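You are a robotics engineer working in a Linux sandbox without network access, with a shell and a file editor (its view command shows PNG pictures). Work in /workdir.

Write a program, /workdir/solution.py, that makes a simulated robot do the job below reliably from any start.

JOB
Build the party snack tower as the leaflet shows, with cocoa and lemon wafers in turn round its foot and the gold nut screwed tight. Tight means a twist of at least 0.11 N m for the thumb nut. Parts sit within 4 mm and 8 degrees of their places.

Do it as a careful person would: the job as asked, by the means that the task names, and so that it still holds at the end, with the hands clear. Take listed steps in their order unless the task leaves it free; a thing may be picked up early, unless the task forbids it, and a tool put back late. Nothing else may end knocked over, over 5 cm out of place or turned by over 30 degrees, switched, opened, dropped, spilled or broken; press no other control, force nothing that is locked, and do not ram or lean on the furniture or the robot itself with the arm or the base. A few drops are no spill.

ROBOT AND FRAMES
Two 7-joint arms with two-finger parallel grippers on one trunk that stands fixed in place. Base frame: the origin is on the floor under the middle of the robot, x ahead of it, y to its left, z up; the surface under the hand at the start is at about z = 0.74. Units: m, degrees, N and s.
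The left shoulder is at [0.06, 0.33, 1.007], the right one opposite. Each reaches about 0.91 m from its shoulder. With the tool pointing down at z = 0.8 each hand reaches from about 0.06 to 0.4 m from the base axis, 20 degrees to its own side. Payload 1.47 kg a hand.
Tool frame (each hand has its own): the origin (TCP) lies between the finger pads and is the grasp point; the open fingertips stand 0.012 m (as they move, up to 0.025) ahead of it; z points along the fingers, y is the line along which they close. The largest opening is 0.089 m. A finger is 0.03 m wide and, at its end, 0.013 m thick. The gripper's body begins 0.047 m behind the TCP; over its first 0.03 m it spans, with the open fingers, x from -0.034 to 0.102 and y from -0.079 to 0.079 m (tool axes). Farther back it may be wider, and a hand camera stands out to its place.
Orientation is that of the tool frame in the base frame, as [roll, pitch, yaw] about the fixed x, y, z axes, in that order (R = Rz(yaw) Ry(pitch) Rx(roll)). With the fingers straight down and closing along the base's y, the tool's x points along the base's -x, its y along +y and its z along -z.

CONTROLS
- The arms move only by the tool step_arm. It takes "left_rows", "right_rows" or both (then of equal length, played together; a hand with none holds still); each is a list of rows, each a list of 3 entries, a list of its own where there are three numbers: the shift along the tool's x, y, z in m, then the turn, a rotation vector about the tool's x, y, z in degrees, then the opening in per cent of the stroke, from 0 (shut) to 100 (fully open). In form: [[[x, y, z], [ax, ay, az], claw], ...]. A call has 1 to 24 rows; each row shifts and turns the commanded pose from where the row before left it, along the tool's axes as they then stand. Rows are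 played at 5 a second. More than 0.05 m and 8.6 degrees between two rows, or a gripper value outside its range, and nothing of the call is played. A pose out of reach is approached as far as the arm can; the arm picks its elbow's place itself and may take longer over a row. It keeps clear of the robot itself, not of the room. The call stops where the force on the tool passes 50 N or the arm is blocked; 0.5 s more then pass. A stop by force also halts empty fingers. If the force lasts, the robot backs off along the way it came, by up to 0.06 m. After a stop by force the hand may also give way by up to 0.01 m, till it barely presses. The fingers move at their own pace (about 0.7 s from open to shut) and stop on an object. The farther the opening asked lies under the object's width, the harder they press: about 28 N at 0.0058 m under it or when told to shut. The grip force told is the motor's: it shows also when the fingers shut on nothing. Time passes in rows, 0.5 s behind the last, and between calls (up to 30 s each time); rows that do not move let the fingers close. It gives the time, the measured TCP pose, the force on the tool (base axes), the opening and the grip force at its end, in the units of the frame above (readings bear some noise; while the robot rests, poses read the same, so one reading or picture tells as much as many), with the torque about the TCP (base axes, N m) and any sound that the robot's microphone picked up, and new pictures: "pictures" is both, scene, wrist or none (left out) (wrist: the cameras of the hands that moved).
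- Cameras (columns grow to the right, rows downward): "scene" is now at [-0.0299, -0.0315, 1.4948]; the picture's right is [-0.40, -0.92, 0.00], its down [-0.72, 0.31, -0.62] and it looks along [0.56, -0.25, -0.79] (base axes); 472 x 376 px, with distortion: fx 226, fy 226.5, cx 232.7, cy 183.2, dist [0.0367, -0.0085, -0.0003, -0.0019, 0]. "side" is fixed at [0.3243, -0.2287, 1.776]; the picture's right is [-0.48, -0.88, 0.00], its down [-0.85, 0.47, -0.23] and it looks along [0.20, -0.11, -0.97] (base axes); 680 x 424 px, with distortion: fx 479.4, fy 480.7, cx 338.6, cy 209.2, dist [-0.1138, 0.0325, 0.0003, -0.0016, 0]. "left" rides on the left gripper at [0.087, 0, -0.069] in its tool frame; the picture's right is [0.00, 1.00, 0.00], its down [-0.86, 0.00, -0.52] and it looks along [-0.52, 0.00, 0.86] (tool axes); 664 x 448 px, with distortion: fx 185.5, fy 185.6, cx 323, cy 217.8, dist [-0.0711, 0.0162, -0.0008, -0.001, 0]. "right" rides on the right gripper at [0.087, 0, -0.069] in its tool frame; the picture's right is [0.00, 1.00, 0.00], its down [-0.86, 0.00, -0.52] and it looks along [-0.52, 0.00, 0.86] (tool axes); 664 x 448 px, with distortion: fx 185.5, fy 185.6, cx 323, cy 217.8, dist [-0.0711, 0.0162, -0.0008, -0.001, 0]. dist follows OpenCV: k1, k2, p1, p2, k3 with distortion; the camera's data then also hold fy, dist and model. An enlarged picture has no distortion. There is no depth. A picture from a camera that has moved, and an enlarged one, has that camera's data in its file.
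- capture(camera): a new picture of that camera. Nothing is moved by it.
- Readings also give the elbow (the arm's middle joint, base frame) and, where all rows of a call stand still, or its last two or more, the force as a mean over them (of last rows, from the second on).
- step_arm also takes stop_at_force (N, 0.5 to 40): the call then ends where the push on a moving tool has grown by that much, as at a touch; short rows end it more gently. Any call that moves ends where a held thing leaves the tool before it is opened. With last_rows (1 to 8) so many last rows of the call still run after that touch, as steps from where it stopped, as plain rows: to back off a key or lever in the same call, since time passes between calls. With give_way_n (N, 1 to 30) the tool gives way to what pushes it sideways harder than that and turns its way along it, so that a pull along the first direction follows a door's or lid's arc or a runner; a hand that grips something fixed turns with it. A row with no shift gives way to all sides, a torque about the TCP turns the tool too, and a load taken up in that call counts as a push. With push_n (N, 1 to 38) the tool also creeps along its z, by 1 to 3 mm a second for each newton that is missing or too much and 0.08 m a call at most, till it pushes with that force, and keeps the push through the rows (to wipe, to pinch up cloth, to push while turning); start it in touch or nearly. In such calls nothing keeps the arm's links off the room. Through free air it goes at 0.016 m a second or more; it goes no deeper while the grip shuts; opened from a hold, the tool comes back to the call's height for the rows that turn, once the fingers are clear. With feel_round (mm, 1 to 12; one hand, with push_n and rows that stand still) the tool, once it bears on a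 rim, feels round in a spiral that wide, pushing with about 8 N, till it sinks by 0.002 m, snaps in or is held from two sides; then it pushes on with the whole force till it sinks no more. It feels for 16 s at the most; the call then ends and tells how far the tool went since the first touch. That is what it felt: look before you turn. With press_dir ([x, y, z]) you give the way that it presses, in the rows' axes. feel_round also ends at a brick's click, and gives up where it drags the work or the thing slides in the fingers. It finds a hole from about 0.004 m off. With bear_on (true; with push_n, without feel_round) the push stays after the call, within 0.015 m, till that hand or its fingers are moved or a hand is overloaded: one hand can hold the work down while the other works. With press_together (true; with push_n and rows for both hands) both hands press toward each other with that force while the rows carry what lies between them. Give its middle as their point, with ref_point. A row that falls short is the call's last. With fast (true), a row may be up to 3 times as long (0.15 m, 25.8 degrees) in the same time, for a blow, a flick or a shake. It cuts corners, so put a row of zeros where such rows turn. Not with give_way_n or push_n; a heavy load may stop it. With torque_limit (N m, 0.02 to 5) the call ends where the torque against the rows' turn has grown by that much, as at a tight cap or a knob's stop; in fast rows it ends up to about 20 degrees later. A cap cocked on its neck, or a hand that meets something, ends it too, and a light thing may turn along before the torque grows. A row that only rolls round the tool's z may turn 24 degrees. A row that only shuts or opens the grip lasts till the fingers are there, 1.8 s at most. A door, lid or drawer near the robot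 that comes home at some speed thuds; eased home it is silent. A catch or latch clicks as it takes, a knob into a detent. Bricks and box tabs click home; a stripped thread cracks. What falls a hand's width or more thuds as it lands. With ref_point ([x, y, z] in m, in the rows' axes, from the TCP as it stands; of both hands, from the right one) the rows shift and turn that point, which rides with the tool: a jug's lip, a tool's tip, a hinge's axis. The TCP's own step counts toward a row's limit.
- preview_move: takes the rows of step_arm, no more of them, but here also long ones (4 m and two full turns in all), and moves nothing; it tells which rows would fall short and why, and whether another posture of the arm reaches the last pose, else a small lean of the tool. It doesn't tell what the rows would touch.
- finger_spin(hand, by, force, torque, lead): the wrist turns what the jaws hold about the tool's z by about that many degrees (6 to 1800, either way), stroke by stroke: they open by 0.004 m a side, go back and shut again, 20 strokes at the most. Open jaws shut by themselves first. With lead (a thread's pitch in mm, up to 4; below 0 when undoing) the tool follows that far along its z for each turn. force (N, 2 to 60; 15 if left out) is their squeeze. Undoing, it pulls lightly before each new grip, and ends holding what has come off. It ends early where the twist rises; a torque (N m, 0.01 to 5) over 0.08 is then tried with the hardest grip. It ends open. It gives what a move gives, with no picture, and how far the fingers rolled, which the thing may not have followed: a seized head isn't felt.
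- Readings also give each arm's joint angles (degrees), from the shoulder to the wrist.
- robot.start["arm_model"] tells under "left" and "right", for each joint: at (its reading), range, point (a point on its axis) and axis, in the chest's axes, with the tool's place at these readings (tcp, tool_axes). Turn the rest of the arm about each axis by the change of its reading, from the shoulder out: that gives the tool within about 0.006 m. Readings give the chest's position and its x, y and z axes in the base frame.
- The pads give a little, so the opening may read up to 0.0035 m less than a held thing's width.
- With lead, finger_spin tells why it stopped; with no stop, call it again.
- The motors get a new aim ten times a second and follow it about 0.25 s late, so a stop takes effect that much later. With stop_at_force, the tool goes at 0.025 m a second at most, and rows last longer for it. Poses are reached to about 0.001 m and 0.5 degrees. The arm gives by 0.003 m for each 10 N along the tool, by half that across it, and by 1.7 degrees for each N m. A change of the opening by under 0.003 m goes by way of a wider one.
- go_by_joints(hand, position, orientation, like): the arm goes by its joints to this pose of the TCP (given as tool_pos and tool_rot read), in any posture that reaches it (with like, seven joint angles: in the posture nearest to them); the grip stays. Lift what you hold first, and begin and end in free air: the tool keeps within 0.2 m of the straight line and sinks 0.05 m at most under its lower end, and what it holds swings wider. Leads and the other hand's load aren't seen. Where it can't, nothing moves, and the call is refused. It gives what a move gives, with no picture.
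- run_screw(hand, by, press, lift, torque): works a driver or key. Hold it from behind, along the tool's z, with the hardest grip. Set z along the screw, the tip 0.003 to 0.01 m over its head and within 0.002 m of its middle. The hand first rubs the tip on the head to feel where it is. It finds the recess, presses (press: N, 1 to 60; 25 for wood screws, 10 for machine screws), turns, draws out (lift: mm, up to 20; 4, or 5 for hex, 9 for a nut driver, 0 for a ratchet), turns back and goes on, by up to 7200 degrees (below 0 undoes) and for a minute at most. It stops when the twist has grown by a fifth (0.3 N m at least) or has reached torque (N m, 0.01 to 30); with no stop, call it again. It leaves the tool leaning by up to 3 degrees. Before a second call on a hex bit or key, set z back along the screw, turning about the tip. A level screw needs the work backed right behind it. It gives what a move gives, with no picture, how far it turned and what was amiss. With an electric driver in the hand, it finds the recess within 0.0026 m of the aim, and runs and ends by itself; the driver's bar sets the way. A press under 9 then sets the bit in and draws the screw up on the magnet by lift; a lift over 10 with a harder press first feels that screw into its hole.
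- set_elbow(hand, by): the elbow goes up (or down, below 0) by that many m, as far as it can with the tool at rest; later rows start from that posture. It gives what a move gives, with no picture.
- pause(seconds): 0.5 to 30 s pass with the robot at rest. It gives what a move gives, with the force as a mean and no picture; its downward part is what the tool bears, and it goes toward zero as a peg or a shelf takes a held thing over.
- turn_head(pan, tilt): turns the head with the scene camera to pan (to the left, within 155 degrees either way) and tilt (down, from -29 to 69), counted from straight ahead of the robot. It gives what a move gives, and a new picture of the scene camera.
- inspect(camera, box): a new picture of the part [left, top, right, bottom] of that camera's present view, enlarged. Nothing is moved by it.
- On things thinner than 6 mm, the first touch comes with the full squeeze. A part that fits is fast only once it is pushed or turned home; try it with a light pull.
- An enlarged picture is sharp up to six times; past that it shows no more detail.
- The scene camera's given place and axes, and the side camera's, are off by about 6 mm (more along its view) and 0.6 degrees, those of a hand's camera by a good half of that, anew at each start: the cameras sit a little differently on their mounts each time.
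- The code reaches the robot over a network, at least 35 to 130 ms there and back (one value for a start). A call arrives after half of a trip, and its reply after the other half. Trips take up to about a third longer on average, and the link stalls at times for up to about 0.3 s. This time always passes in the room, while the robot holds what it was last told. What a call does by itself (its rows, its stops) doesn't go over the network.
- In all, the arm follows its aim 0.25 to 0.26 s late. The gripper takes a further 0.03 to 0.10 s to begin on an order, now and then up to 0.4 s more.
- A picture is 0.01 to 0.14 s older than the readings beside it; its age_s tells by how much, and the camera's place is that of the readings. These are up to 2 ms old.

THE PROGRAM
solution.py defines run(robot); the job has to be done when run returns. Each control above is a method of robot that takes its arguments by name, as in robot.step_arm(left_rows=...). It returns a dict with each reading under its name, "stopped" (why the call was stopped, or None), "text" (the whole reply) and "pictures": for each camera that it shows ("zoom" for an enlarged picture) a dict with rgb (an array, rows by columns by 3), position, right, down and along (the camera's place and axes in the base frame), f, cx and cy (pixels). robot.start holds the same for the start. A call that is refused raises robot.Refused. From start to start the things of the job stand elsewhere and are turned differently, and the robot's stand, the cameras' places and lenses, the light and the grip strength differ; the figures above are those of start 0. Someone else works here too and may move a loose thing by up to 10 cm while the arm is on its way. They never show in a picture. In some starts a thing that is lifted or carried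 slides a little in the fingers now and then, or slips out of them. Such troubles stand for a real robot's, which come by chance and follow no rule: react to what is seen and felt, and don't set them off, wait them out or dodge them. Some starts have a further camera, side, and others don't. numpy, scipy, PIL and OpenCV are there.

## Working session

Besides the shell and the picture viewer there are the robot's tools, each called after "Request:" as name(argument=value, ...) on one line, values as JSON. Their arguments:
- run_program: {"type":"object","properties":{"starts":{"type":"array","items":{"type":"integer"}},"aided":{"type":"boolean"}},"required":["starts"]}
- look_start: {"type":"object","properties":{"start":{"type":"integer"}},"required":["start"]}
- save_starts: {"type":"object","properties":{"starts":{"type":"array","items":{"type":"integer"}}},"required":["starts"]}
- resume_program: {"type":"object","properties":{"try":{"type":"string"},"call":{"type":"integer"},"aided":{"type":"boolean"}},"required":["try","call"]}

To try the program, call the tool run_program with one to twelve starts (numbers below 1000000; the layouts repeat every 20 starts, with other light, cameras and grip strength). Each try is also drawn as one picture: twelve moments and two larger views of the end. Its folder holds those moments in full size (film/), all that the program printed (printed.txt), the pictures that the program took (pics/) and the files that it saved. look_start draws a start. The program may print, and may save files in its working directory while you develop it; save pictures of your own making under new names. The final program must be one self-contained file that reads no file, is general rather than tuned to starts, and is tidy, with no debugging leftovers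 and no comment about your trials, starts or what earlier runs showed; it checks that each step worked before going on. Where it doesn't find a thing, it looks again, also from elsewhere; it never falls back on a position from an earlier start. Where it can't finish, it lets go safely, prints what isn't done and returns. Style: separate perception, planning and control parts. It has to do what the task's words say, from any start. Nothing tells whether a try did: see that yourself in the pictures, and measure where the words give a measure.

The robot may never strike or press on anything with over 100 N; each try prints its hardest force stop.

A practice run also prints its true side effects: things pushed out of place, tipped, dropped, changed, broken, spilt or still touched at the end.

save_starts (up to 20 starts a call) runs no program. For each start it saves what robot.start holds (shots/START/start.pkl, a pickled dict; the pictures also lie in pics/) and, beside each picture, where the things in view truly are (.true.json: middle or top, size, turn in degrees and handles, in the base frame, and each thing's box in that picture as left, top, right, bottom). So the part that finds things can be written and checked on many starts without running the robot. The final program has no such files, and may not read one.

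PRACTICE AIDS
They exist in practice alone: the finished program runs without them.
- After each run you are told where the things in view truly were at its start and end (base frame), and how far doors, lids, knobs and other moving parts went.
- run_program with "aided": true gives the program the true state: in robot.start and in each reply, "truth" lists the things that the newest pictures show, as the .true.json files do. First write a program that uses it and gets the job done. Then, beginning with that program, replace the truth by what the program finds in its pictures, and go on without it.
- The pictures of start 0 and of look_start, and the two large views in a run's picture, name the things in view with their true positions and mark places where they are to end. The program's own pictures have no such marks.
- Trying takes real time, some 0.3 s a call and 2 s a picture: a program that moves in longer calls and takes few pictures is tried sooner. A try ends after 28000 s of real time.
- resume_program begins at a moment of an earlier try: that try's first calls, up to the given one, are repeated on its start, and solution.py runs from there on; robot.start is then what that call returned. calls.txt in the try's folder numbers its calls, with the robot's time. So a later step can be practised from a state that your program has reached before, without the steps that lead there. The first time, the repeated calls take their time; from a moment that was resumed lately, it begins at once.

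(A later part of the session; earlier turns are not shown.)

```bash
cd /workdir && cat src/a_geometry.py src/b_shapes.py
```

```text
"""Builds the party snack tower with a two-armed robot.

The file has five parts: geometry and part models, perception, planning, control and the job itself.
Poses are 4 x 4 matrices in the robot's base frame; lengths are in metres and angles in degrees.
"""
import collections
import contextlib
import functools
import itertools

import cv2
import numpy as np
from scipy.optimize import least_squares
from scipy.spatial.transform import Rotation
from scipy.stats import qmc

# ======================================================================================================
# Geometry
# ======================================================================================================

X, Y, Z = np.eye(3)


def unit(vectors):
    return vectors / np.maximum(np.linalg.norm(vectors, axis=-1, keepdims=True), 1e-12)


def shift(x=0.0, y=0.0, z=0.0):
    pose = np.eye(4)
    pose[:3, 3] = x, y, z
    return pose


def turn(axis, degrees=1.0):
    pose = np.eye(4)
    pose[:3, :3] = Rotation.from_rotvec(np.radians(degrees) * np.asarray(axis, float)).as_matrix()
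    return pose


def pose_of(position, axes):
    """The pose at a position whose axes are nearest to the given columns."""
    pose = shift(*position)
    pose[:3, :3] = Rotation.from_matrix(axes).as_matrix()
    return pose


def inverse(pose):
    return np.linalg.inv(pose)


def raised(pose, height):
    return shift(0, 0, height) @ pose


def carry(pose, points):
    """Maps points by one pose or by a stack of poses."""
    return points @ np.swapaxes(pose[..., :3, :3], -1, -2) + pose[..., None, :3, 3]


def twists(steps):
    """Poses for rows of [shift, rotation vector in radians]."""
    steps = np.atleast_2d(steps)
    poses = np.tile(np.eye(4), (len(steps), 1, 1))
    poses[:, :3, :3] = Rotation.from_rotvec(steps[:, 3:]).as_matrix()
    poses[:, :3, 3] = steps[:, :3]
    return poses


def rotation_between(first, second):
    """Rotation vector in degrees, in the first pose's axes, that turns it into the second."""
    return np.degrees(Rotation.from_matrix(first[:3, :3].T @ second[:3, :3]).as_rotvec())


def distance(first, second):
    return float(np.linalg.norm(first[:3, 3] - second[:3, 3]))


def blend(first, second, share):
    pose = first @ turn(rotation_between(first, second), share)
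    pose[:3, 3] = first[:3, 3] + share * (second[:3, 3] - first[:3, 3])
    return pose


def heading(pose):
    return np.degrees(np.arctan2(pose[1, 0], pose[0, 0]))


def tilt(pose):
    return np.degrees(np.arccos(np.clip(pose[..., 2, 2], -1, 1)))


def pointing_down(yaw=0.0, pitch=0.0):
    """Tool orientation with the fingers down; at yaw 0 the hand camera is on the robot's side."""
    return turn(Z, yaw) @ turn(Y, 180 + pitch)


def polygon(radius, corners=36, centre=(0.0, 0.0), phase=0.0):
    angles = np.radians(phase) + np.arange(corners) * 2 * np.pi / corners
    return np.asarray(centre) + radius * np.c_[np.cos(angles), np.sin(angles)]


def hexagon(across_flats):
    return polygon(across_flats / np.sqrt(3), 6)


def rectangle(length, width, centre=(0.0, 0.0), angle=0.0):
    corners = np.array([[1, -1], [1, 1], [-1, 1], [-1, -1]]) * [length / 2, width / 2] + centre
    return corners @ turn(Z, angle)[:2, :2].T


# ======================================================================================================
# Models of the parts and of the hand
# ======================================================================================================

def along_loop(corners, spacing):
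    """Evenly spread points on a closed outline, and the outline's direction at each."""
    sides = np.roll(corners, -1, 0) - corners
    counts = np.maximum(1, np.round(np.linalg.norm(sides, axis=1) / spacing)).astype(int)
    index = np.repeat(np.arange(len(corners)), counts)
    share = np.concatenate([(np.arange(count) + 0.5) / count for count in counts])
    return corners[index] + share[:, None] * sides[index], unit(sides)[index]


class Solid:
    """A convex block between a lower and an upper outline. A hollow one is cut out of the others."""

    def __init__(self, outline, bottom, top, upper=None, hollow=False, pose=np.eye(4), drawn=True):
        upper = outline if upper is None else upper
        self.lower = carry(pose, np.c_[outline, np.full(len(outline), bottom)])
        self.upper = carry(pose, np.c_[upper, np.full(len(outline), top)])
        self.corners = np.r_[self.lower, self.upper]
        self.sign, self.drawn = -1 if hollow else 1, drawn
        self.walls = unit(np.cross(np.roll(self.lower, -1, 0) - self.lower, self.upper - self.lower))
        self.normals = np.r_[self.walls, [-pose[:3, 2], pose[:3, 2]]]
        self.offsets = (self.normals * np.r_[self.lower, self.lower[:1], self.upper[:1]]).sum(1)

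    def edges(self, spacing=0.004):
        """Rows of point, direction and two wall normals; an edge with normals shows only as an outline."""
        rows = []
        for loop in (self.lower, self.upper):
            if len(loop) > 12:
                points, directions = loop, unit(np.roll(loop, -1, 0) - np.roll(loop, 1, 0))
            else:
                points, directions = along_loop(loop, spacing)
            rows.append(np.c_[points, directions, np.zeros((len(points), 6))])
        rise = self.upper - self.lower
        count = int(np.linalg.norm(rise[0]) / (1.25 * spacing))
        smooth = np.c_[self.walls, np.roll(self.walls, 1, 0)] * (len(rise) > 6)
        rows += [np.c_[self.lower + (k + 0.5) / count * rise, unit(rise), smooth] for k in range(count)]
        return np.vstack(rows)

    def skin(self, spacing):
        """Points that cover the surface."""
        def shares(first, second):
            return np.linspace(0, 1, 2 + int(np.linalg.norm(second - first, axis=-1).max() / spacing))
        loops = [self.lower + share * (self.upper - self.lower) for share in shares(self.lower, self.upper)]
        for cap in (self.lower, self.upper):
            loops += [cap + share * (cap.mean(0) - cap) for share in shares(cap, cap.mean(0))[1:-1]]
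        return np.vstack([np.r_[loop, along_loop(loop, spacing)[0]] for loop in loops])


class Shape:
    """What a kind of thing looks like, how it can lie on the table and under which turns it stays the same."""

    def __init__(self, name, solids, colours=None, symmetry=1, rests=(), outline=None):
        self.name, self.solids, self.colours, self.symmetry = name, solids, colours, symmetry
        self.normals = np.vstack([solid.normals for solid in solids]).astype(np.float32)
        self.offsets = np.concatenate([solid.offsets for solid in solids]).astype(np.float32)
        self.firsts = np.cumsum([0] + [len(solid.offsets) for solid in solids[:-1]])
        self.signs = np.array([solid.sign for solid in solids])
        self.corners = np.vstack([solid.corners for solid in solids])
        self.middle = (self.corners.min(0) + self.corners.max(0)) / 2
        self.radius = np.linalg.norm(self.corners - self.middle, axis=1).max()
        self.height = self.corners[:, 2].max()
        edges = np.vstack([solid.edges() for solid in solids if solid.drawn] + ([] if outline is None else [outline]))
        self.edges = edges[np.unique(edges[:, :3].round(5), axis=0, return_index=True)[1]]
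        self.rests = [np.eye(4)] + [self.laid_down(turn(axis, angle)) for axis, angle in rests]

    def laid_down(self, rotation):
        middle = carry(rotation, self.middle[None])[0]
        return shift(-middle[0], -middle[1], -carry(rotation, self.corners)[:, 2].min()) @ rotation

    def tumbles(self):
        """The different ways to lean on something low, or to lie on top of it."""
        poses = [self.laid_down(turn(axis, angle) @ rest)
                 for rest in self.rests for axis in (X, Y) for angle in (-38, -14, 14, 38)]
        poses += [raised(rest, 0.021) for rest in self.rests]
        heights = np.percentile(carry(np.array(poses), self.corners)[..., 2], (0, 25, 50, 75, 100), axis=1).T
        return [pose for index, pose in enumerate(poses)
                if (np.abs(heights[:index] - heights[index]).max(1) > 0.003).all()]

    def contains(self, points, slack=0.0):
        outside = np.maximum.reduceat(points.astype(np.float32) @ self.normals.T - self.offsets, self.firsts, 1)
        return (outside < slack * self.signs) @ self.signs > 0

    def thickness(self, eye, points):
        """How much of the shape lies between the eye and each of the points."""
        rays = (points - eye).astype(np.float32)
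        slopes = rays @ self.normals.T
        crossings = (self.offsets - self.normals @ eye.astype(np.float32)) / np.where(slopes == 0, 1e-12, slopes)
        enter = np.maximum.reduceat(np.where(slopes < 0, crossings, 0), self.firsts, 1).clip(0, 1)
        leave = np.minimum.reduceat(np.where(slopes >= 0, crossings, 1), self.firsts, 1).clip(0, 1)
        return np.maximum(leave - enter, 0) @ self.signs * np.linalg.norm(rays, axis=1)

    def core(self):
        """Points spread through the inside."""
        points = np.random.default_rng(0).uniform(self.corners.min(0), self.corners.max(0), (4000, 3))
        return points[self.contains(points)][:120]

    def cloud(self):
        """Points that cover the outside closely."""
        points = np.vstack([solid.skin(0.0022) for solid in self.solids if solid.sign > 0])
        points = points[np.unique((points / 0.001).round(), axis=0, return_index=True)[1]]
        return points[self.contains(points, 0.0002)].astype(np.float32)

    def spins(self, most=24):
        count = min(self.symmetry, most)
        return np.array([turn(Z, 360 * k / count) for k in range(count)])


def recess(outline, mouth, floor, top, chamfer):
    return [Solid(outline, floor, top - chamfer, hollow=True), Solid(outline, top - chamfer, top, mouth, hollow=True)]


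def ring_of_six(radius, height):
    return [turn(Z, 90 + 60 * k) @ shift(radius, 0, height) for k in range(6)]


POCKETS = [pocket @ turn(Z, 90) for pocket in ring_of_six(0.0539, 0.012)]
HOLES = ring_of_six(0.0418, 0.005)
POST_SHOULDER = 0.1355
ROUND = 360
THREAD_PITCH = 1.25  # millimetres
GOLD = {"yellow": 1, "gold": 1, "copper": 1}


def base_shape():
    solids = [Solid(polygon(0.0852, 48), 0, 0.012), Solid(polygon(0.0727, 48), 0.012, 0.034)]
    solids += recess(hexagon(0.0246), hexagon(0.0286), 0.012, 0.034, 0.002)
    for angle in range(90, 450, 60):
        pocket, mouth = (rectangle(0.0215 + extra, 0.0414 + extra, (0.0539, 0), angle) for extra in (0, 0.004))
        solids += recess(pocket, mouth, 0.012, 0.034, 0.002)
    return Shape("base", solids, {"white": 1, "card": 1, "pink": 1}, 6)


def tier_shape():
    solids = [Solid(polygon(0.0636, 48), 0, 0.005), Solid(polygon(0.0577, 48), 0.005, 0.0175),
              Solid(polygon(0.016, 24), 0.0175, 0.0255), Solid(hexagon(0.0168), 0, 0.0255, hollow=True)]
    for hole in HOLES:
        solids += recess(polygon(0.0105, 16, hole[:2, 3]), polygon(0.0123, 16, hole[:2, 3]), 0.005, 0.0175, 0.0018)
    return Shape("upper tier", solids, {"white": 1, "card": 0.4}, 6)


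def star_shape():
    points = polygon(0.0238, 5, (0, 0.062), 90)
    notches = polygon(0.0119, 5, (0, 0.062), 126)
    standing = turn(X, 90)
    solids = [Solid(np.array([(0, 0.062), notches[k - 1], points[k], notches[k]]), -0.0038, 0.0038, pose=standing,
                    drawn=False) for k in range(5)]
    outline = Solid(np.stack([points, notches], 1).reshape(-1, 2), -0.0038, 0.0038, pose=standing).edges(0.003)
    return Shape("star", solids + [Solid(polygon(0.0038, 16), 0, 0.05)], {"red": 1}, 2, [(X, 90)], outline)


def collar_shape(name, inner, height):
    solids = [Solid(polygon(inner + 0.002, 72), 0, height), Solid(polygon(inner, 72), 0, height, hollow=True)]
    return Shape(name, solids, GOLD, ROUND)


def wafer_shape(name, colours):
    return Shape(name, [Solid(rectangle(0.0392, 0.0192), 0, 0.0912)], colours, 2, [(X, 90), (Y, 90)])


BASE, TIER, STAR = base_shape(), tier_shape(), star_shape()
POST = Shape("post", [Solid(hexagon(0.024), 0, POST_SHOULDER), Solid(hexagon(0.0159), POST_SHOULDER, 0.1585),
                      Solid(polygon(0.0039, 16), 0.1585, 0.1735)], {"wood": 1, "brown": 1}, 6, [(X, 90)])
COCOA = wafer_shape("cocoa wafer", {"cocoa": 1, "brown": 0.5, "card": 0.4, "white": 0.3})
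LEMON = wafer_shape("lemon wafer", {"yellow": 1, "gold": 0.5, "card": 0.4, "white": 0.3})
LARGE_COLLAR, SMALL_COLLAR = collar_shape("large collar", 0.0743, 0.034), collar_shape("small collar", 0.0594, 0.03)
COLLARS = (LARGE_COLLAR, SMALL_COLLAR)
ROLL = Shape("mint roll", [Solid(polygon(0.0098, 24), 0.0023, 0.0658),
                           Solid(polygon(0.0098, 24), 0, 0.0023, drawn=False),
                           Solid(polygon(0.0098, 24), 0.0658, 0.069, polygon(0.0095, 24))],
             {"blue": 1, "white": 0.7, "card": 0.3}, ROUND, [(X, 90)])
NUT = Shape("nut", [Solid(polygon(0.0107, 24), 0, 0.015), Solid(polygon(0.0144, 24), 0.015, 0.035),
                    *recess(polygon(0.0043, 16), polygon(0.0055, 16), 0, 0.035, 0.0012)],
            GOLD, ROUND, [(X, 90), (X, 180)])
HOLDER = Shape("holder", [Solid(rectangle(0.11, 0.048), 0, 0.0233)], {"brown": 1, "cocoa": 0.7}, 2)
SEATS_IN_HOLDER = {POST: shift(-0.03, 0, 0.0045), STAR: shift(0.035, 0, 0.0045)}


def fingertip(opening):
    """How far the fingertips stand ahead of the tool's origin."""
    return np.sqrt(0.055 ** 2 - (opening / 2 - 0.009) ** 2) - 0.0299


def block(x, y, z, upper_y=None):
    """A box given by its spans; its span in y may be another at the upper end."""
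    def outline(span):
        return rectangle(x[1] - x[0], abs(span[1] - span[0]), (np.mean(x), np.mean(span)))
    return Solid(outline(y), *z, outline(upper_y or y))


@functools.lru_cache(None)
def hand_model(millimetres):
    """For an opening: the shape that hides things from the hand camera, and points that cover the whole hand."""
    half, tip = millimetres / 2000, fingertip(millimetres / 1000)
    fingers, limbs = [], []
    for side in (1, -1):
        def span(inner, outer):
            return side * (half + inner), side * (half + outer)
        fingers += [block((-0.015, 0.015), span(0, 0.007), (tip - 0.04, tip)),
                    block((-0.009, 0.009), span(0.007, 0.013), (tip - 0.04, tip - 0.007)),
                    block((-0.009, 0.009), span(0, 0.031), (tip - 0.06, tip - 0.04), span(0, 0.014))]
        limbs += [block((-0.013, 0.013), (side * 0.008, side * 0.03), (-0.066, tip - 0.042), span(0, 0.016)),
                  block((-0.009, 0.009), span(0, 0.031), (tip - 0.068, tip - 0.06)),
                  block((-0.007, 0.007), (side * 0.05, side * 0.087), (-0.09, -0.045), (side * 0.061, side * 0.075))]
    palm = Solid(rectangle(0.068, 0.1), -0.08, -0.045, rectangle(0.042, 0.092))
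    fittings = [block((-0.056, -0.033), (-0.016, 0.016), (-0.126, -0.08)),
                block((0.075, 0.111), (-0.015, 0.015), (-0.104, -0.063)),
                block((0.037, 0.085), (-0.005, 0.005), (-0.135, -0.095)),
                block((-0.0375, 0.0375), (-0.05, 0.05), (-0.15, -0.08))]
    wrist = Solid(polygon(0.058, 12), -0.3, -0.15)
    skin = [solid.skin(0.006) for solid in fingers] + [solid.skin(0.012) for solid in limbs + [palm] + fittings]
    return Shape("hand", fingers + limbs + [palm]), np.vstack(skin + [wrist.skin(0.03)]).astype(np.float32)


class Part:
    """One thing on the table, in the hand or on the tower."""

    def __init__(self, shape, pose):
        self.shape, self.pose = shape, pose

    @property
    def middle(self):
        return carry(self.pose, self.shape.middle[None])[0]

    def thickness(self, eye, points):
        back = inverse(self.pose)
        return self.shape.thickness(carry(back, eye[None])[0], carry(back, points))


class Slot:
    """A part's place in the base's frame.

    The part is held `over` that place for a last look, meets a close fit `depth` above it, and may be let go once
    it is within `play` of it. The hand needs room until the part is down to `short` of it.
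    """

    def __init__(self, shape, pose, over, depth, play, short=0.0, on_post=True):
        self.shape, self.pose, self.on_post = shape, pose, on_post
        self.over, self.depth, self.play, self.short = over, depth, play, short


def leaflet_steps():
    """The leaflet's steps in their order; the slots of one step may be filled in any order."""
    tier = shift(0, 0, 0.012 + POST_SHOULDER)
    return [[Slot(POST, shift(0, 0, 0.012), 0.04, 0.022, 0.01)],
            [Slot(wafer, pose, 0.04, 0.022, 0.01, on_post=False) for wafer, pose in zip((COCOA, LEMON) * 3, POCKETS)],
            [Slot(LARGE_COLLAR, shift(0, 0, 0.012), 0.08, 0.022, 0.052, short=0.04, on_post=False)],
            [Slot(TIER, tier, 0.052, 0.023, 0.01)],
            [Slot(NUT, shift(0, 0, 0.173), 0.03, 0.012, 0.0098)],
            [Slot(ROLL, tier @ hole, 0.03, 0.0125, 0.006) for hole in HOLES],
            [Slot(SMALL_COLLAR, tier @ shift(0, 0, 0.005), 0.057, 0.0125, 0.01)],
            [Slot(STAR, shift(0, 0, 0.1917), 0.035, 0.0163, 0.009, short=0.007)]]
```

```bash
cd /workdir && sed -n 1,330p src/c_perception.py
```

```text
# ======================================================================================================
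# Perception
# ======================================================================================================

# Colours as log(red / green), log(blue / green) and log(green), each less that of the table's wood.
PALETTE = {
    "wood": [(-0.06, 0.06, 0.22), (0, 0, 0), (0.02, -0.02, -0.25), (0.04, -0.06, -0.5), (0.02, -0.15, -0.05)],
    "white": [(-0.22, 0.32, 0.6), (-0.22, 0.31, 0.35), (-0.22, 0.31, 0.1), (-0.21, 0.3, -0.3)],
    "card": [(-0.14, 0.22, 0.4), (-0.14, 0.22, 0.15)],
    "pink": [(0.42, 0.49, -0.48), (0.25, 0.42, -0.26), (0.42, 0.45, -1.2)],
    "red": [(1.0, 0.24, -1.05), (0.65, 0.15, -0.7), (0.9, 0.2, -1.6)],
    "brown": [(0.06, 0.08, -0.43), (0.12, 0, -0.7)],
    "cocoa": [(0.04, 0.23, -0.46), (0.18, 0.02, -0.95), (0.08, 0.2, -0.9), (0.2, 0.08, -1.3)],
    "yellow": [(-0.05, -0.6, 0.27), (-0.03, -0.55, -0.1), (-0.1, -0.35, 0.55), (-0.02, -1.0, 0.1)],
    "gold": [(0.14, -0.55, -0.4), (0.2, -1.04, -0.45), (0.2, -0.7, -0.9)],
    "copper": [(0.6, -0.6, -0.9), (0.45, -0.3, -0.7), (0.6, -0.4, -1.3)],
    "blue": [(-0.38, 0.64, -0.82), (-0.28, 0.5, -0.45), (-0.38, 0.64, -1.4), (-0.5, 0.62, -0.2)],
    "black": [(-0.2, 0.3, -1.0), (-0.2, 0.3, -1.6)],
}
OPPONENTS = np.array([[1, -1, 0], [0, -1, 1], [0, 1, 0]], np.float32)
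# How far a fit may shift (m) and turn (radians) a part from where it was expected.
ON_TABLE = np.array([0.008, 0.008, 0, 0, 0, 0.2])
UNDER_TOWER = np.array([0.008, 0.008, 0.001, 0, 0, 0.12])
ON_POST = np.array([0, 0, 0.0005, 0.035, 0.035, 0.06])
SUNK = np.array([0, 0.0015, 0.0015, 0.01, 0, 0.02])
SHIFTED = np.array([0.004, 0.0015, 0.0015, 0.01, 0.012, 0.02])
SWUNG = np.array([0.004, 0.0015, 0.004, 0.02, 0.12, 0.02])
PINCHED = np.array([0.002, 0.001, 0.002, 0.05, 0.05, 0.07])
TWISTED = np.array([0.001, 0.001, 0.001, 0.01, 0.01, 0.2])
UNSETTLED = np.array([0.004, 0.004, 0.004, 0.1, 0.1, 0.1])
PROPPED = np.array([0.007, 0.007, 0.005, 0.2, 0.2, 0.2])
# Parts that the fingers do not square up, and how they may sit in them.
WOBBLES = {LARGE_COLLAR: PINCHED, SMALL_COLLAR: PINCHED, TIER: TWISTED}
RESTARTS = [shift(*offset) @ turn(Z, yaw) for offset in [(0, 0), *polygon(0.013, 4)] for yaw in (0, -28, 28)]
# Agreement above which a fit is beyond doubt, shows a new part, confirms a known one, and below which that is gone.
CLEAR, FOUND, SURE, GONE = 0.58, 0.47, 0.38, 0.27
SOUGHT = (TIER, LARGE_COLLAR, SMALL_COLLAR, LEMON, COCOA, ROLL, NUT, HOLDER, STAR, POST)
DRAWS = np.r_[np.zeros((1, 6)), qmc.Sobol(6, seed=0).random(1024) * 2 - 1]


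class Camera:
    """How a hand camera really sits on its mount, and the colour in which it shows the table."""

    def __init__(self):
        self.correction, self.wood = np.eye(4), None


def camera_pose(picture):
    return pose_of(picture["position"], np.c_[picture["right"], picture["down"], picture["along"]])


class View:
    """One picture of a hand camera, with the hand and its load as they stood in it."""

    def __init__(self, picture, camera, hand):
        self.camera, self.hand, self.load = camera, hand, []
        self.mount = camera_pose(picture)
        self.focal, self.centre = picture["f"], np.array([picture["cx"], picture["cy"]]) - 0.5
        self.size = np.array(picture["rgb"].shape[1::-1])
        self.image = cv2.GaussianBlur(picture["rgb"].astype(np.float32), (0, 0), 0.7) + 8
        self.colours = cv2.transform(np.log(self.image), OPPONENTS)
        if camera.wood is None:
            sample = self.colours[::4, ::4].reshape(-1, 3)
            warmth = sample[:, 0] - sample[:, 1]
            camera.wood = np.median(sample[np.abs(warmth - np.percentile(warmth, 72)) < 0.18], 0)

    @property
    def pose(self):
        return self.mount @ self.camera.correction

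    def labels(self):
        """For each pixel, the number of the nearest colour of the palette."""
        weights = np.array([3, 2, 0.7], np.float32)
        shades = np.vstack(list(PALETTE.values())).astype(np.float32) * weights
        numbers = np.repeat(np.arange(len(PALETTE)), [len(entry) for entry in PALETTE.values()]).astype(np.uint8)
        pixels = ((self.colours - self.camera.wood) * weights).reshape(-1, 3)
        return numbers[(2 * pixels @ shades.T - (shades ** 2).sum(1)).argmax(1)].reshape(self.colours.shape[:2])

    def tint(self, colours):
        return np.array([colours.get(name, 0) for name in PALETTE], np.float32)[self.labels]

    def likeness(self, shape, known):
        """For each pixel, how much it looks like the shape while none of the known parts accounts for it.

        The post has the table's colour; it is told by its sharp edges.
        """
        covered = np.zeros(self.labels.shape, np.float32)
        for part in known:
            pixels = self.project(carry(part.pose, part.shape.cloud))
            columns, rows = pixels[((pixels > 0) & (pixels < self.size)).all(1)].astype(int).T
            covered[rows, columns] = 1
        if shape is not POST:
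            return self.tint(shape.colours) * (1 - cv2.dilate(covered, np.ones((3, 3))))
        wooden = cv2.erode(self.tint(shape.colours) * (1 - covered), np.ones((7, 7)))
        fine, coarse = (cv2.GaussianBlur(self.colours[..., 2], (0, 0), blur) for blur in (0.7, 1.6))
        sharpness = np.abs(fine - coarse)
        seams = np.clip((sharpness - 3 * np.median(sharpness)) / 0.008, 0, 1) * wooden
        return cv2.morphologyEx(cv2.blur(seams, (3, 3)), cv2.MORPH_CLOSE, np.ones((13, 13)))

    def project(self, points):
        pose = self.pose
        local = (points - pose[:3, 3]) @ pose[:3, :3]
        return self.focal * local[:, :2] / np.maximum(local[:, 2:], 1e-3) + self.centre

    def shows(self, points, blockers):
        """Which of the points lie in the picture and behind neither the hand nor one of the blockers."""
        pixels, eye = self.project(points), self.pose[:3, 3]
        inside = ((pixels > 4) & (pixels < self.size - 5)).all(1)
        return unhidden(eye, points, [self.hand] + self.load + blockers, inside)

    def flatten(self, image, chart, height):
        """The image as it falls on a level plane over the chart."""
        lens = np.array([[self.focal, 0, self.centre[0]], [0, self.focal, self.centre[1]], [0, 0, 1]])
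        plane = np.array([[0, chart.cell, chart.low[0]], [chart.cell, 0, chart.low[1]], [0, 0, height], [0, 0, 1]])
        return cv2.warpPerspective(image, lens @ inverse(self.pose)[:3] @ plane, chart.size[::-1],
                                   flags=cv2.INTER_LINEAR | cv2.WARP_INVERSE_MAP)


def unhidden(eye, points, blockers, wanted):
    rays, wanted = unit(points - eye), wanted.copy()
    for part in blockers:
        towards = part.middle - eye
        near = np.flatnonzero(wanted & (towards @ towards - (rays @ towards) ** 2 < part.shape.radius ** 2))
        if len(near):
            wanted[near] = part.thickness(eye, points[near]) < 0.0004
    return wanted


def facing_edges(part, eye):
    """Points on the part's edges and outlines as seen from the eye, and their directions."""
    edges = part.shape.edges
    sight = carry(inverse(part.pose), eye[None]) - edges[:, :3]
    edges = edges[(sight * edges[:, 6:9]).sum(1) * (sight * edges[:, 9:]).sum(1) <= 0]
    return carry(part.pose, edges[:, :3]), edges[:, 3:6] @ part.pose[:3, :3].T


class Trace:
    """The edges that a view should show of a part, and the contrast that it does show across each."""
    STEP = 0.5

    def __init__(self, part, view, others):
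        points, directions = facing_edges(part, view.pose[:3, 3])
        shown = view.shows(points, [part] + others)
        self.view, self.points = view, points[shown]
        self.pixels = view.project(self.points)
        self.along = unit(view.project(self.points + 1e-4 * directions[shown]) - self.pixels)
        self.across = self.along[:, ::-1] * [1, -1]
        self.slopes = np.stack([((view.project(self.points + 1e-5 * axis) - self.pixels) * self.across).sum(1)
                                for axis in (X, Y, Z)], 1) / 1e-5
        self.grain = max(1.0, 0.0005 * view.focal / np.linalg.norm(part.middle - view.pose[:3, 3]))

    def jacobian(self, frame):
        """Pixels by which each edge moves for a twist of the part in the given frame."""
        return np.c_[self.slopes @ frame[:3, :3], np.cross(self.points - frame[:3, 3], self.slopes) @ frame[:3, :3]]

    def ridges(self, reach):
        """Offsets across the edges, how clearly an edge shows at each, and the finer place of that edge."""
        offsets = np.arange(-reach - 1.5, reach + 1.6, self.STEP)
        spots = self.pixels[:, None] + offsets[:, None] * self.across[:, None]
        profile = sum(cv2.remap(self.view.image, (spots + side * self.along[:, None]).astype(np.float32), None,
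                                cv2.INTER_LINEAR, borderMode=cv2.BORDER_REPLICATE) for side in (-1.5, 0, 1.5))
        steps = cv2.transform((profile[:, 4:] - profile[:, :-4]) / profile.mean(1, keepdims=True), OPPONENTS)
        contrast = np.sqrt(steps ** 2 @ np.ones(3, np.float32))
        before, here, after = contrast[:, :-2], contrast[:, 1:-1], contrast[:, 2:]
        clarity = ((here >= before) & (here > after)) * here ** 2 / (here ** 2 + 0.06 ** 2)
        finer = 0.5 * self.STEP * (before - after) / np.minimum(before - 2 * here + after, -1e-6)
        return offsets[3:-3], clarity.astype(np.float32), finer

    def nearest(self, reach):
        """Offset and clarity of the best edge near each expected one; the reach widens in close views."""
        reach = round(2 * reach * self.grain) / 2
        offsets, clarity, finer = self.ridges(reach)
        rows, best = np.arange(len(clarity)), (clarity * np.exp(-(offsets / reach) ** 2)).argmax(1)
        return offsets[best] + finer[rows, best].clip(-0.5, 0.5), clarity[rows, best]


def traces(parts, views, others):
    found = [Trace(part, view, [other for other in parts + others if other is not part])
             for part in parts for view in views]
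    return [trace for trace in found if len(trace.points) >= 4]


def best_draw(found, frame, spread):
    """Of many twists within the spread, the one that lays the most edges on edges of the pictures."""
    draws, total = DRAWS * spread, 0
    for trace in found:
        moves = (trace.jacobian(frame) @ draws.T).astype(np.float32)
        reach = int(np.clip(np.abs(moves).max(), 4, 45))
        offsets, clarity, _ = trace.ridges(reach)
        blur = max(0.7, moves.std() / 5) / Trace.STEP
        sharp, wide = (cv2.GaussianBlur(clarity, (0, 1), scale * blur) * 2.5 * blur for scale in (1, 3))
        columns = ((moves + reach) / Trace.STEP + 0.5).clip(0, len(offsets) - 1).astype(np.int32)
        total = total + np.take_along_axis(np.minimum(sharp, 1) - np.minimum(wide, 1), columns, 1).sum(0)
    return draws[np.argmax(total - 0.04 * total.max() * DRAWS ** 2 @ (spread > 0))]


def best_step(found, frame, spread, moved, reach):
    """The twist that best closes the gaps to the nearest edges, with outliers weighed down."""
    slopes = np.vstack([trace.jacobian(frame) for trace in found]) * spread
    gaps, clarity = (np.concatenate(column) for column in zip(*[trace.nearest(reach) for trace in found]))
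    step, prior = np.zeros(6), 6.0
    for _ in range(8):
        weights = clarity / (1 + ((slopes @ step - gaps) / (0.25 * reach)) ** 2)
        step = np.linalg.solve(slopes.T @ (slopes * weights[:, None]) + prior * np.eye(6),
                               slopes.T @ (weights * gaps) - prior * moved / np.maximum(spread, 1e-9))
    return step * spread


def align(parts, views, others, spread, frame=None):
    """Moves the parts as one, within the spread (m and radians in the frame), until their edges match the views."""
    frame = shift(*parts[0].middle) if frame is None else frame
    moved = np.zeros(6)
    for share, reach in ((1, 0), (0.35, 0), (0, 3), (0, 2)):
        found = traces(parts, views, others)
        if not found:
            return
        step = best_step(found, frame, spread, moved, reach) if reach else best_draw(found, frame, share * spread)
        moved += step * (spread > 0)
        motion = frame @ twists(step)[0] @ inverse(frame)
        frame = motion @ frame
        for part in parts:
            part.pose = motion @ part.pose


def edge_matches(part, views, others):
    """For each point on the edges that the views should show of the part, how well they do, from 0 to 1."""
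    matches = [np.zeros(0)]
    for trace in traces([part], views, others):
        gaps, clarity = trace.nearest(2)
        matches.append(clarity * np.exp(-(gaps / trace.grain) ** 2))
    return np.concatenate(matches)


def evidence(part, views, others):
    """The matches of the part's edges, weighed down where the views do not show its colours."""
    others = [other for other in others if other is not part]
    core, tints = carry(part.pose, part.shape.core), [[0.5]]
    for view in views:
        columns, rows = view.project(core[view.shows(core, others)]).round().astype(int).T
        tints.append(np.array([part.shape.colours.get(name, 0) for name in PALETTE])[view.labels[rows, columns]])
    return edge_matches(part, views, others) * min(1, np.concatenate(tints).mean() / 0.5)


def agreement(part, views, others):
    """How well the views show the part at its pose, from 0 to 1; None if they cannot tell."""
    matches = evidence(part, views, others)
    return float(matches.mean()) if len(matches) >= 25 else None


def calibrate(camera, base, views, others):
    """Finds how the camera sits on its mount from views of the base, and the base's pose with it."""
    for spread in (np.array([0.012, 0.012, 0.006, 0, 0, 0.1]), np.array([0.002, 0.002, 0.002, 0.01, 0.01, 0.02])):
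        matches = []
        for view in views:
            seen = Part(BASE, base.pose)
            align([seen], [view], others, spread)
            if (agreement(seen, [view], others) or 0) > SURE:
                trace = Trace(seen, view, others)
                gaps, clarity = trace.nearest(2)
                matches.append((view, carry(inverse(seen.pose), trace.points), trace.across,
                                trace.pixels + gaps[:, None] * trace.across, clarity / np.hypot(1, 2 * gaps)))
        start = base.pose

        def misfit(values):
            camera.correction = twists(values[:6])[0]
            base.pose = shift(*values[6:9]) @ start @ turn(Z, np.degrees(values[9]))
            errors = [((view.project(carry(base.pose, points)) - pixels) * across).sum(1) * weights
                      for view, points, across, pixels, weights in matches]
            return np.concatenate(errors + [values / np.array([0.002] * 3 + [0.004] * 3 + [0.02] * 3 + [0.2])])
        misfit(least_squares(misfit, np.zeros(10), x_scale=1e-3, max_nfev=20).x)


class Chart:
    """A grid over a piece of the table; rows run along x and columns along y."""

    def __init__(self, low, high, cell):
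        self.low, self.cell = np.array(low, float), cell
        self.size = tuple(int(count) for count in (np.array(high) - self.low) / cell)

    def index(self, points):
        cells = ((points[..., :2] - self.low.astype(points.dtype)) / self.cell + 0.5).astype(np.int32)
        return cells[..., 0].clip(0, self.size[0] - 1), cells[..., 1].clip(0, self.size[1] - 1)

    def place(self, row, column):
        return self.low + self.cell * np.array([row, column])


def votes(views, images, chart, heights):
    """For each height, the mean of what the views' images hold on the lines of sight through each cell."""
    sums = np.zeros((len(heights), *chart.size, 2), np.float32)
    for view, image in zip(views, images):
        image = cv2.blur(np.dstack([image, 1 - view.tint({"black": 1})]), (2, 2))
        sums += [view.flatten(image, chart, height) for height in heights]
    return sums[..., 0] / (sums[..., 1] + 0.3)


def colour_votes(views, colour, chart, height):
    return votes(views, [view.tint({colour: 1}) for view in views], chart, [height])[0]


def peaks(score, count):
    """The cells of the highest peaks."""
    rows, columns = np.nonzero((score == cv2.dilate(score, np.ones((9, 9)))) & (score > 0.25))
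    return sorted(zip(rows, columns), key=lambda cell: -score[cell])[:count]


def candidates(shape, rest, views, likenesses, chart, table, field, count):
    """Poses on the field at which the views look like the shape within it, but neither beside nor above it."""
    heights = carry(rest, shape.corners)[:, 2]
    levels = heights.min() + np.ptp(heights) * np.array([0.3, 0.6, 0.92])
    maps = votes(views, likenesses, chart, table + np.r_[levels, heights.max() + 0.025])
    half = int(shape.radius / chart.cell) + 4
    cells = np.stack(np.mgrid[-half:half + 1, -half:half + 1], -1).reshape(-1, 2) * chart.cell
    period = 360 / shape.symmetry if tilt(rest) % 180 < 1 else 360
    yaws, scores = np.arange(0, period, min(15, 0.6 / shape.radius)), []
    for yaw in yaws:
        score = 0
        for level, shares in zip(levels, maps):
            points = carry(inverse(turn(Z, yaw) @ rest), np.c_[cells, np.full(len(cells), level)])
            inside = shape.contains(points, chart.cell / 3).reshape(2 * half + 1, -1).astype(np.float32)
            around = cv2.dilate(inside, np.ones((7, 7))) - inside
            inside, around = inside / max(inside.sum(), 1), around / max(around.sum(), 1)
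            score = score + cv2.filter2D(shares, -1, inside - 0.7 * around)
        scores.append(score - 0.5 * cv2.filter2D(maps[3], -1, inside))
    which = np.argmax(scores, 0)
    return [shift(*chart.place(*cell), table) @ turn(Z, yaws[which[cell]]) @ rest
            for cell in peaks(np.max(scores, 0) * field, count)]
```

```bash
cd /workdir && sed -n 331,600p src/c_perception.py
```

```text
def pink_rings(views, chart, table):
    """Poses at which the views show the pink flange of the base."""
    radii = np.hypot(*np.mgrid[-40:41, -40:41]) * chart.cell
    flange, around = (radii > 0.076) & (radii < 0.085), (radii > 0.09) & (radii < 0.1)
    shares = colour_votes(views, "pink", chart, table + 0.012)
    score = cv2.filter2D(shares, -1, flange / flange.sum() - around / around.sum())
    return [shift(*chart.place(*cell), table) for cell in peaks(score, 1)]


def overlap(first, second):
    """Whether two parts would fill the same space."""
    return any(one.shape.contains(carry(inverse(one.pose) @ other.pose, other.shape.core)).mean() > 0.15
               for one, other in ((first, second), (second, first)))


def closest_views(views, point, count=4):
    """The views that have the point in the picture, the nearest first."""
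    having = [view for view in views if view.shows(point[None], [])[0]]
    return sorted(having, key=lambda view: np.linalg.norm(view.pose[:3, 3] - point))[:count]


def fit_from(shape, pose, views, known, spread):
    part = Part(shape, pose)
    align([part], views, known, spread)
    return agreement(part, views, known) or 0, part


def best_of(fits):
    return max(fits, key=lambda fit: fit[0])


def fit_guesses(shape, poses, views, known, spread=ON_TABLE):
    """Fits the shape from each guessed pose; gives (agreement, part), the best first."""
    guesses = [Part(shape, pose) for pose in poses]
    fits = [fit_from(shape, guess.pose, closest_views(views, guess.middle), known, spread)
            for guess in guesses if not any(overlap(guess, other) for other in known)]
    return sorted(fits, key=lambda fit: -fit[0])


def polish(fit, views, known, spread=ON_TABLE):
    """Fits a part anew from poses round about, for as long as that makes a doubtful fit better.

    A lying post's sides match even where its ends do not, so it is always in doubt, and is also tried end for end.
    """
    shape = fit[1].shape
    lying_post = shape is POST and tilt(fit[1].pose) > 45
    flips = [np.eye(4), shift(0, 0, POST_SHOULDER) @ turn(X, 180)] if lying_post else [np.eye(4)]
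    for _ in range(3):
        score, part = fit
        if score < GONE / 1.3 or (score > CLEAR and not lying_post):
            break
        near, frame = closest_views(views, part.middle), shift(*part.middle) @ turn(Z, heading(part.pose))
        poses = [frame @ restart @ inverse(frame) @ part.pose @ flip for restart in RESTARTS for flip in flips]
        fit = best_of([fit] + [fit_from(shape, pose, near, known, spread) for pose in poses])
        if fit[0] < score + 0.02:
            break
    return fit


def distinct(fits):
    """The fits from the best down, without those that a better one overlaps."""
    kept = []
    for score, part in sorted(fits, key=lambda fit: -fit[0]):
        if not any(overlap(part, other) for _, other in kept):
            kept.append((score, part))
    return kept


class Tower:
    """The base and the slots filled so far. The post has play in its socket, and all that it bears leans with it."""

    def __init__(self, pose):
        self.pose, self.lean, self.filled = pose, np.eye(4), []

    def place_of(self, slot):
        return self.pose @ (self.lean if slot.on_post else np.eye(4)) @ slot.pose

    def group(self, on_post):
        parts = [Part(slot.shape, self.place_of(slot)) for slot in self.filled if slot.on_post == on_post]
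        return parts if on_post else [Part(BASE, self.pose)] + parts

    @property
    def parts(self):
        return self.group(False) + self.group(True)

    @property
    def top(self):
        return max(part.pose[2, 3] + part.shape.height for part in self.parts)

    def follow(self, views, others):
        """Fits the tower to the views from where it was last seen; tells how well they show it."""
        foot, crown = self.group(False), self.group(True)
        align(foot + crown, views, others, UNDER_TOWER, self.pose)
        self.pose = foot[0].pose
        if crown:
            align(crown, views, others + foot, ON_POST, crown[0].pose)
            self.lean = inverse(self.pose) @ crown[0].pose @ inverse(self.filled[0].pose)
        return self.agreement(views, others)

    def agreement(self, views, others):
        parts = self.parts
        matches = np.concatenate([evidence(part, views, parts + others) for part in parts])
        return matches.sum() / max(len(matches), 60)

    def search(self, views, chart, table, others):
        """Finds the tower anywhere on the chart; tells whether it did."""
        before = self.pose
        for ring in pink_rings(views, chart, table):
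            near, fits = closest_views(views, ring[:3, 3], 3), []
            for yaw in range(-24, 25, 12):
                self.pose = ring @ turn(Z, heading(before) + yaw)
                fits.append((self.follow(near, others), self.pose))
            found = best_of(fits)[1]
            fits = []
            for spin in BASE.spins() if self.filled else [np.eye(4)]:
                self.pose, self.lean = found @ spin, np.eye(4)
                fits.append((self.agreement(near, others) + 0.01 * np.trace(spin), self.pose))
            self.pose = best_of(fits)[1]
            if self.follow(near, others) > SURE:
                return True
        self.pose, self.lean = before, np.eye(4)
        return False


class Scene:
    """What is known of the table: the tower, the loose parts, the bare wood and what stands behind it all."""

    def __init__(self):
        self.chart, self.table = Chart((0.05, -1.0), (1.1, 0.4), 0.003), 0.74
        self.tower, self.loose, self.first_views = Tower(np.eye(4)), [], []
        self.bare, self.backdrop = np.zeros(self.chart.size, bool), np.full(self.chart.size, POST.height, np.float32)

    def parts(self, but=None):
        return self.tower.parts + [part for part in self.loose if part is not but]

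    def having(self, shape):
        return [part for part in self.loose if part.shape is shape]

    def follow_tower(self, views):
        self.tower.pose[2, 3] = self.table
        return (self.tower.follow(views, self.loose) > SURE
                or self.tower.search(views, self.chart, self.table, self.loose))

    def follow(self, part, views):
        """Fits a loose part to the views from where it was last seen; tells how well they show it, if they can."""
        near, others = closest_views(views, part.middle), self.parts(but=part)
        trial = Part(part.shape, part.pose)
        turnable = part.shape.symmetry < ROUND or 20 < tilt(part.pose) < 160
        align([trial], near, others, 0.5 * ON_TABLE * [1, 1, 1, 1, 1, turnable])
        score = agreement(trial, near, others)
        if score is not None:
            score, trial = polish((score, trial), near, others)
            if score > FOUND:
                part.pose = trial.pose
        return score

    def check(self, parts, views):
        """Fits the parts to the views and forgets those that are gone; tells whether all are still there."""
        scores = [self.follow(part, views) for part in parts]
        gone = [part for part, score in zip(parts, scores) if score is not None and score < GONE]
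        self.forget(gone)
        return not gone

    def examine(self, slot, views):
        """The part that the views show in or on the slot, if any, and whether it sits as it should."""
        place = self.tower.place_of(slot)
        others = [part for part in self.parts() if part.shape is not slot.shape or distance(part.pose, place) > 0.01]
        poses = [place @ shift(0, 0, share * slot.depth) for share in (0, 0.5, 1)]
        if slot.shape in COLLARS:
            angle = np.degrees(slot.depth / slot.shape.radius / 2)
            poses += [poses[1] @ spin @ turn(X, angle) for spin in BASE.spins()]
        fits = fit_guesses(slot.shape, poses, views, others, UNSETTLED)
        if not fits or fits[0][0] < SURE:
            return None, False
        error = inverse(place) @ fits[0][1].pose
        aside = np.linalg.norm(carry(error, slot.shape.middle[None])[0] - slot.shape.middle)
        return fits[0][1], bool(aside < 0.0035 and tilt(error) < (2.5 if slot.shape in COLLARS else 6))

    def in_holder(self, shape):
        """The poses in which the shape may stand in the holder."""
        if shape not in SEATS_IN_HOLDER:
            return []
        return [holder.pose @ spin @ SEATS_IN_HOLDER[shape] @ turn(Z, yaw) for holder in self.having(HOLDER)
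                for spin in HOLDER.spins() for yaw in range(0, 360 // shape.symmetry, 20)]

    def plausible(self, score, part, views):
        """Whether a new part is well in sight and has room; one that is not upright must not have shown at first."""
        near, known = closest_views(views, part.middle), self.parts()
        if len(near) < 2 or len(edge_matches(part, near, known)) < 60 or any(overlap(part, other) for other in known):
            return False
        before = agreement(part, closest_views(self.first_views, part.middle), []) or 0
        return tilt(part.pose) < 5 or before < 0.7 * score

    def seek(self, shape, count, views, fallen):
        """Fits of new parts of the shape: standing, or if they may have fallen, also lying or propped up."""
        known, fits, seats = self.parts(), [], self.in_holder(shape)
        likenesses = [view.likeness(shape, known) for view in views]
        field = (self.backdrop < 0.04) & np.logical_or.accumulate(self.bare.sum(1) > 15)[:, None]
        standing = 0 if seats else 1
        stages = [(shape.rests[:standing], seats, ON_TABLE, 1.0), (shape.rests[standing:], [], ON_TABLE, 1.0),
                  (shape.tumbles, [], PROPPED, 0.92)]
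        for rests, places, spread, belief in stages if fallen else stages[:1]:
            poses = places + [pose for rest in rests for pose in
                              candidates(shape, rest, views, likenesses, self.chart, self.table, field, count + 4)]
            guesses = [fit for fit in fit_guesses(shape, poses, views, known, spread) if self.plausible(*fit, views)]
            for guess in distinct(guesses)[:count + 2]:
                score, part = polish(guess, views, known, spread)
                if belief * score > FOUND and self.plausible(score, part, views):
                    fits = distinct(fits + [(belief * score, part)])[:count]
                if sum(score > CLEAR for score, _ in fits) == count:
                    return fits
        return fits

    def missing(self, wanted):
        return [shape for shape in SOUGHT if len(self.having(shape)) < wanted.count(shape)]

    def take_stock(self, views, wanted, fallen=False):
        """Checks the known parts and seeks the missing ones of the wanted shapes; gives the doubtful finds."""
        self.check(list(self.loose), views)
        doubtful = []
        for shape in self.missing(wanted):
            fits = self.seek(shape, wanted.count(shape) - len(self.having(shape)), views, fallen)
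            self.loose += [part for _, part in fits]
            doubtful += [part for score, part in fits if score < CLEAR or 0.01 < tilt(part.pose) % 90 < 89.99]
        return doubtful

    def forget(self, parts):
        self.loose = [part for part in self.loose if part not in parts]

    def map_table(self, views):
        """Marks the bare wood, and the heights of the leaning leaflets and of the wall behind the table."""
        self.first_views = views
        wood, white = (colour_votes(views, colour, self.chart, self.table) for colour in ("wood", "white"))
        self.bare = cv2.morphologyEx(np.uint8(wood > 0.45), cv2.MORPH_OPEN, np.ones((3, 3))) > 0
        xs = self.chart.low[0] + self.chart.cell * np.arange(self.chart.size[0])
        paper = np.uint8(white > 0.55) * (xs > self.tower.pose[0, 3] + 0.1)[:, None]
        paper = cv2.morphologyEx(cv2.dilate(paper, np.ones((1, 7))), cv2.MORPH_OPEN, np.ones((5, 65)))
        paper[np.flatnonzero(self.bare.sum(1) > 15).max():] = 0
        covered = paper.any(0)
        front = np.percentile(xs[paper.argmax(0)[covered]], 15) if covered.any() else np.inf
        self.backdrop = np.outer(np.clip(2.1 * (xs - front), 0, 0.36), covered)
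        self.backdrop[np.flatnonzero(self.bare.sum(1) > 15).max() + 3:] = 1.0


def follow_load(load, view, others):
    """Fits a part in the fingers to the view; it may have slid down, or less likely aside or round, since last seen."""
    tool, fits = view.hand.pose, []
    pads = pose_of(carry(tool, 0.018 * Z[None])[0], np.c_[np.cross(tool[:3, 1], Z), tool[:3, 1], Z])
    changes = [(drop, 0, SUNK, 0.92 if drop else 1) for drop in (0, 0.003, 0.006, 0.009, 0.012, 0.016)]
    changes += [(0, 0, SHIFTED, 0.85)]
    changes += [(drop, swing, SWUNG, 0.6) for drop in (0, 0.007) for swing in (0, -12, 12, -26, 26)]
    count = max(len(edge_matches(Part(load.shape, tool @ load.pose), [view], others)), 20)
    for drop, swing, spread, belief in changes:
        part = Part(load.shape, raised(pads @ turn(Y, swing) @ inverse(pads) @ tool @ load.pose, -drop))
        for share in (1, 0.3) if load.shape in WOBBLES else (0,):
            align([part], [view], others, np.maximum(spread, share * WOBBLES.get(load.shape, 0)), pads)
        matches = edge_matches(part, [view], others)
        score = matches.sum() / max(len(matches), count)
        fits.append((belief * (score - GONE), score, part))
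    _, score, part = best_of(fits)
    if score > SURE:
        load.pose = inverse(tool) @ part.pose
    view.load = [Part(load.shape, tool @ load.pose)]
    return score
```

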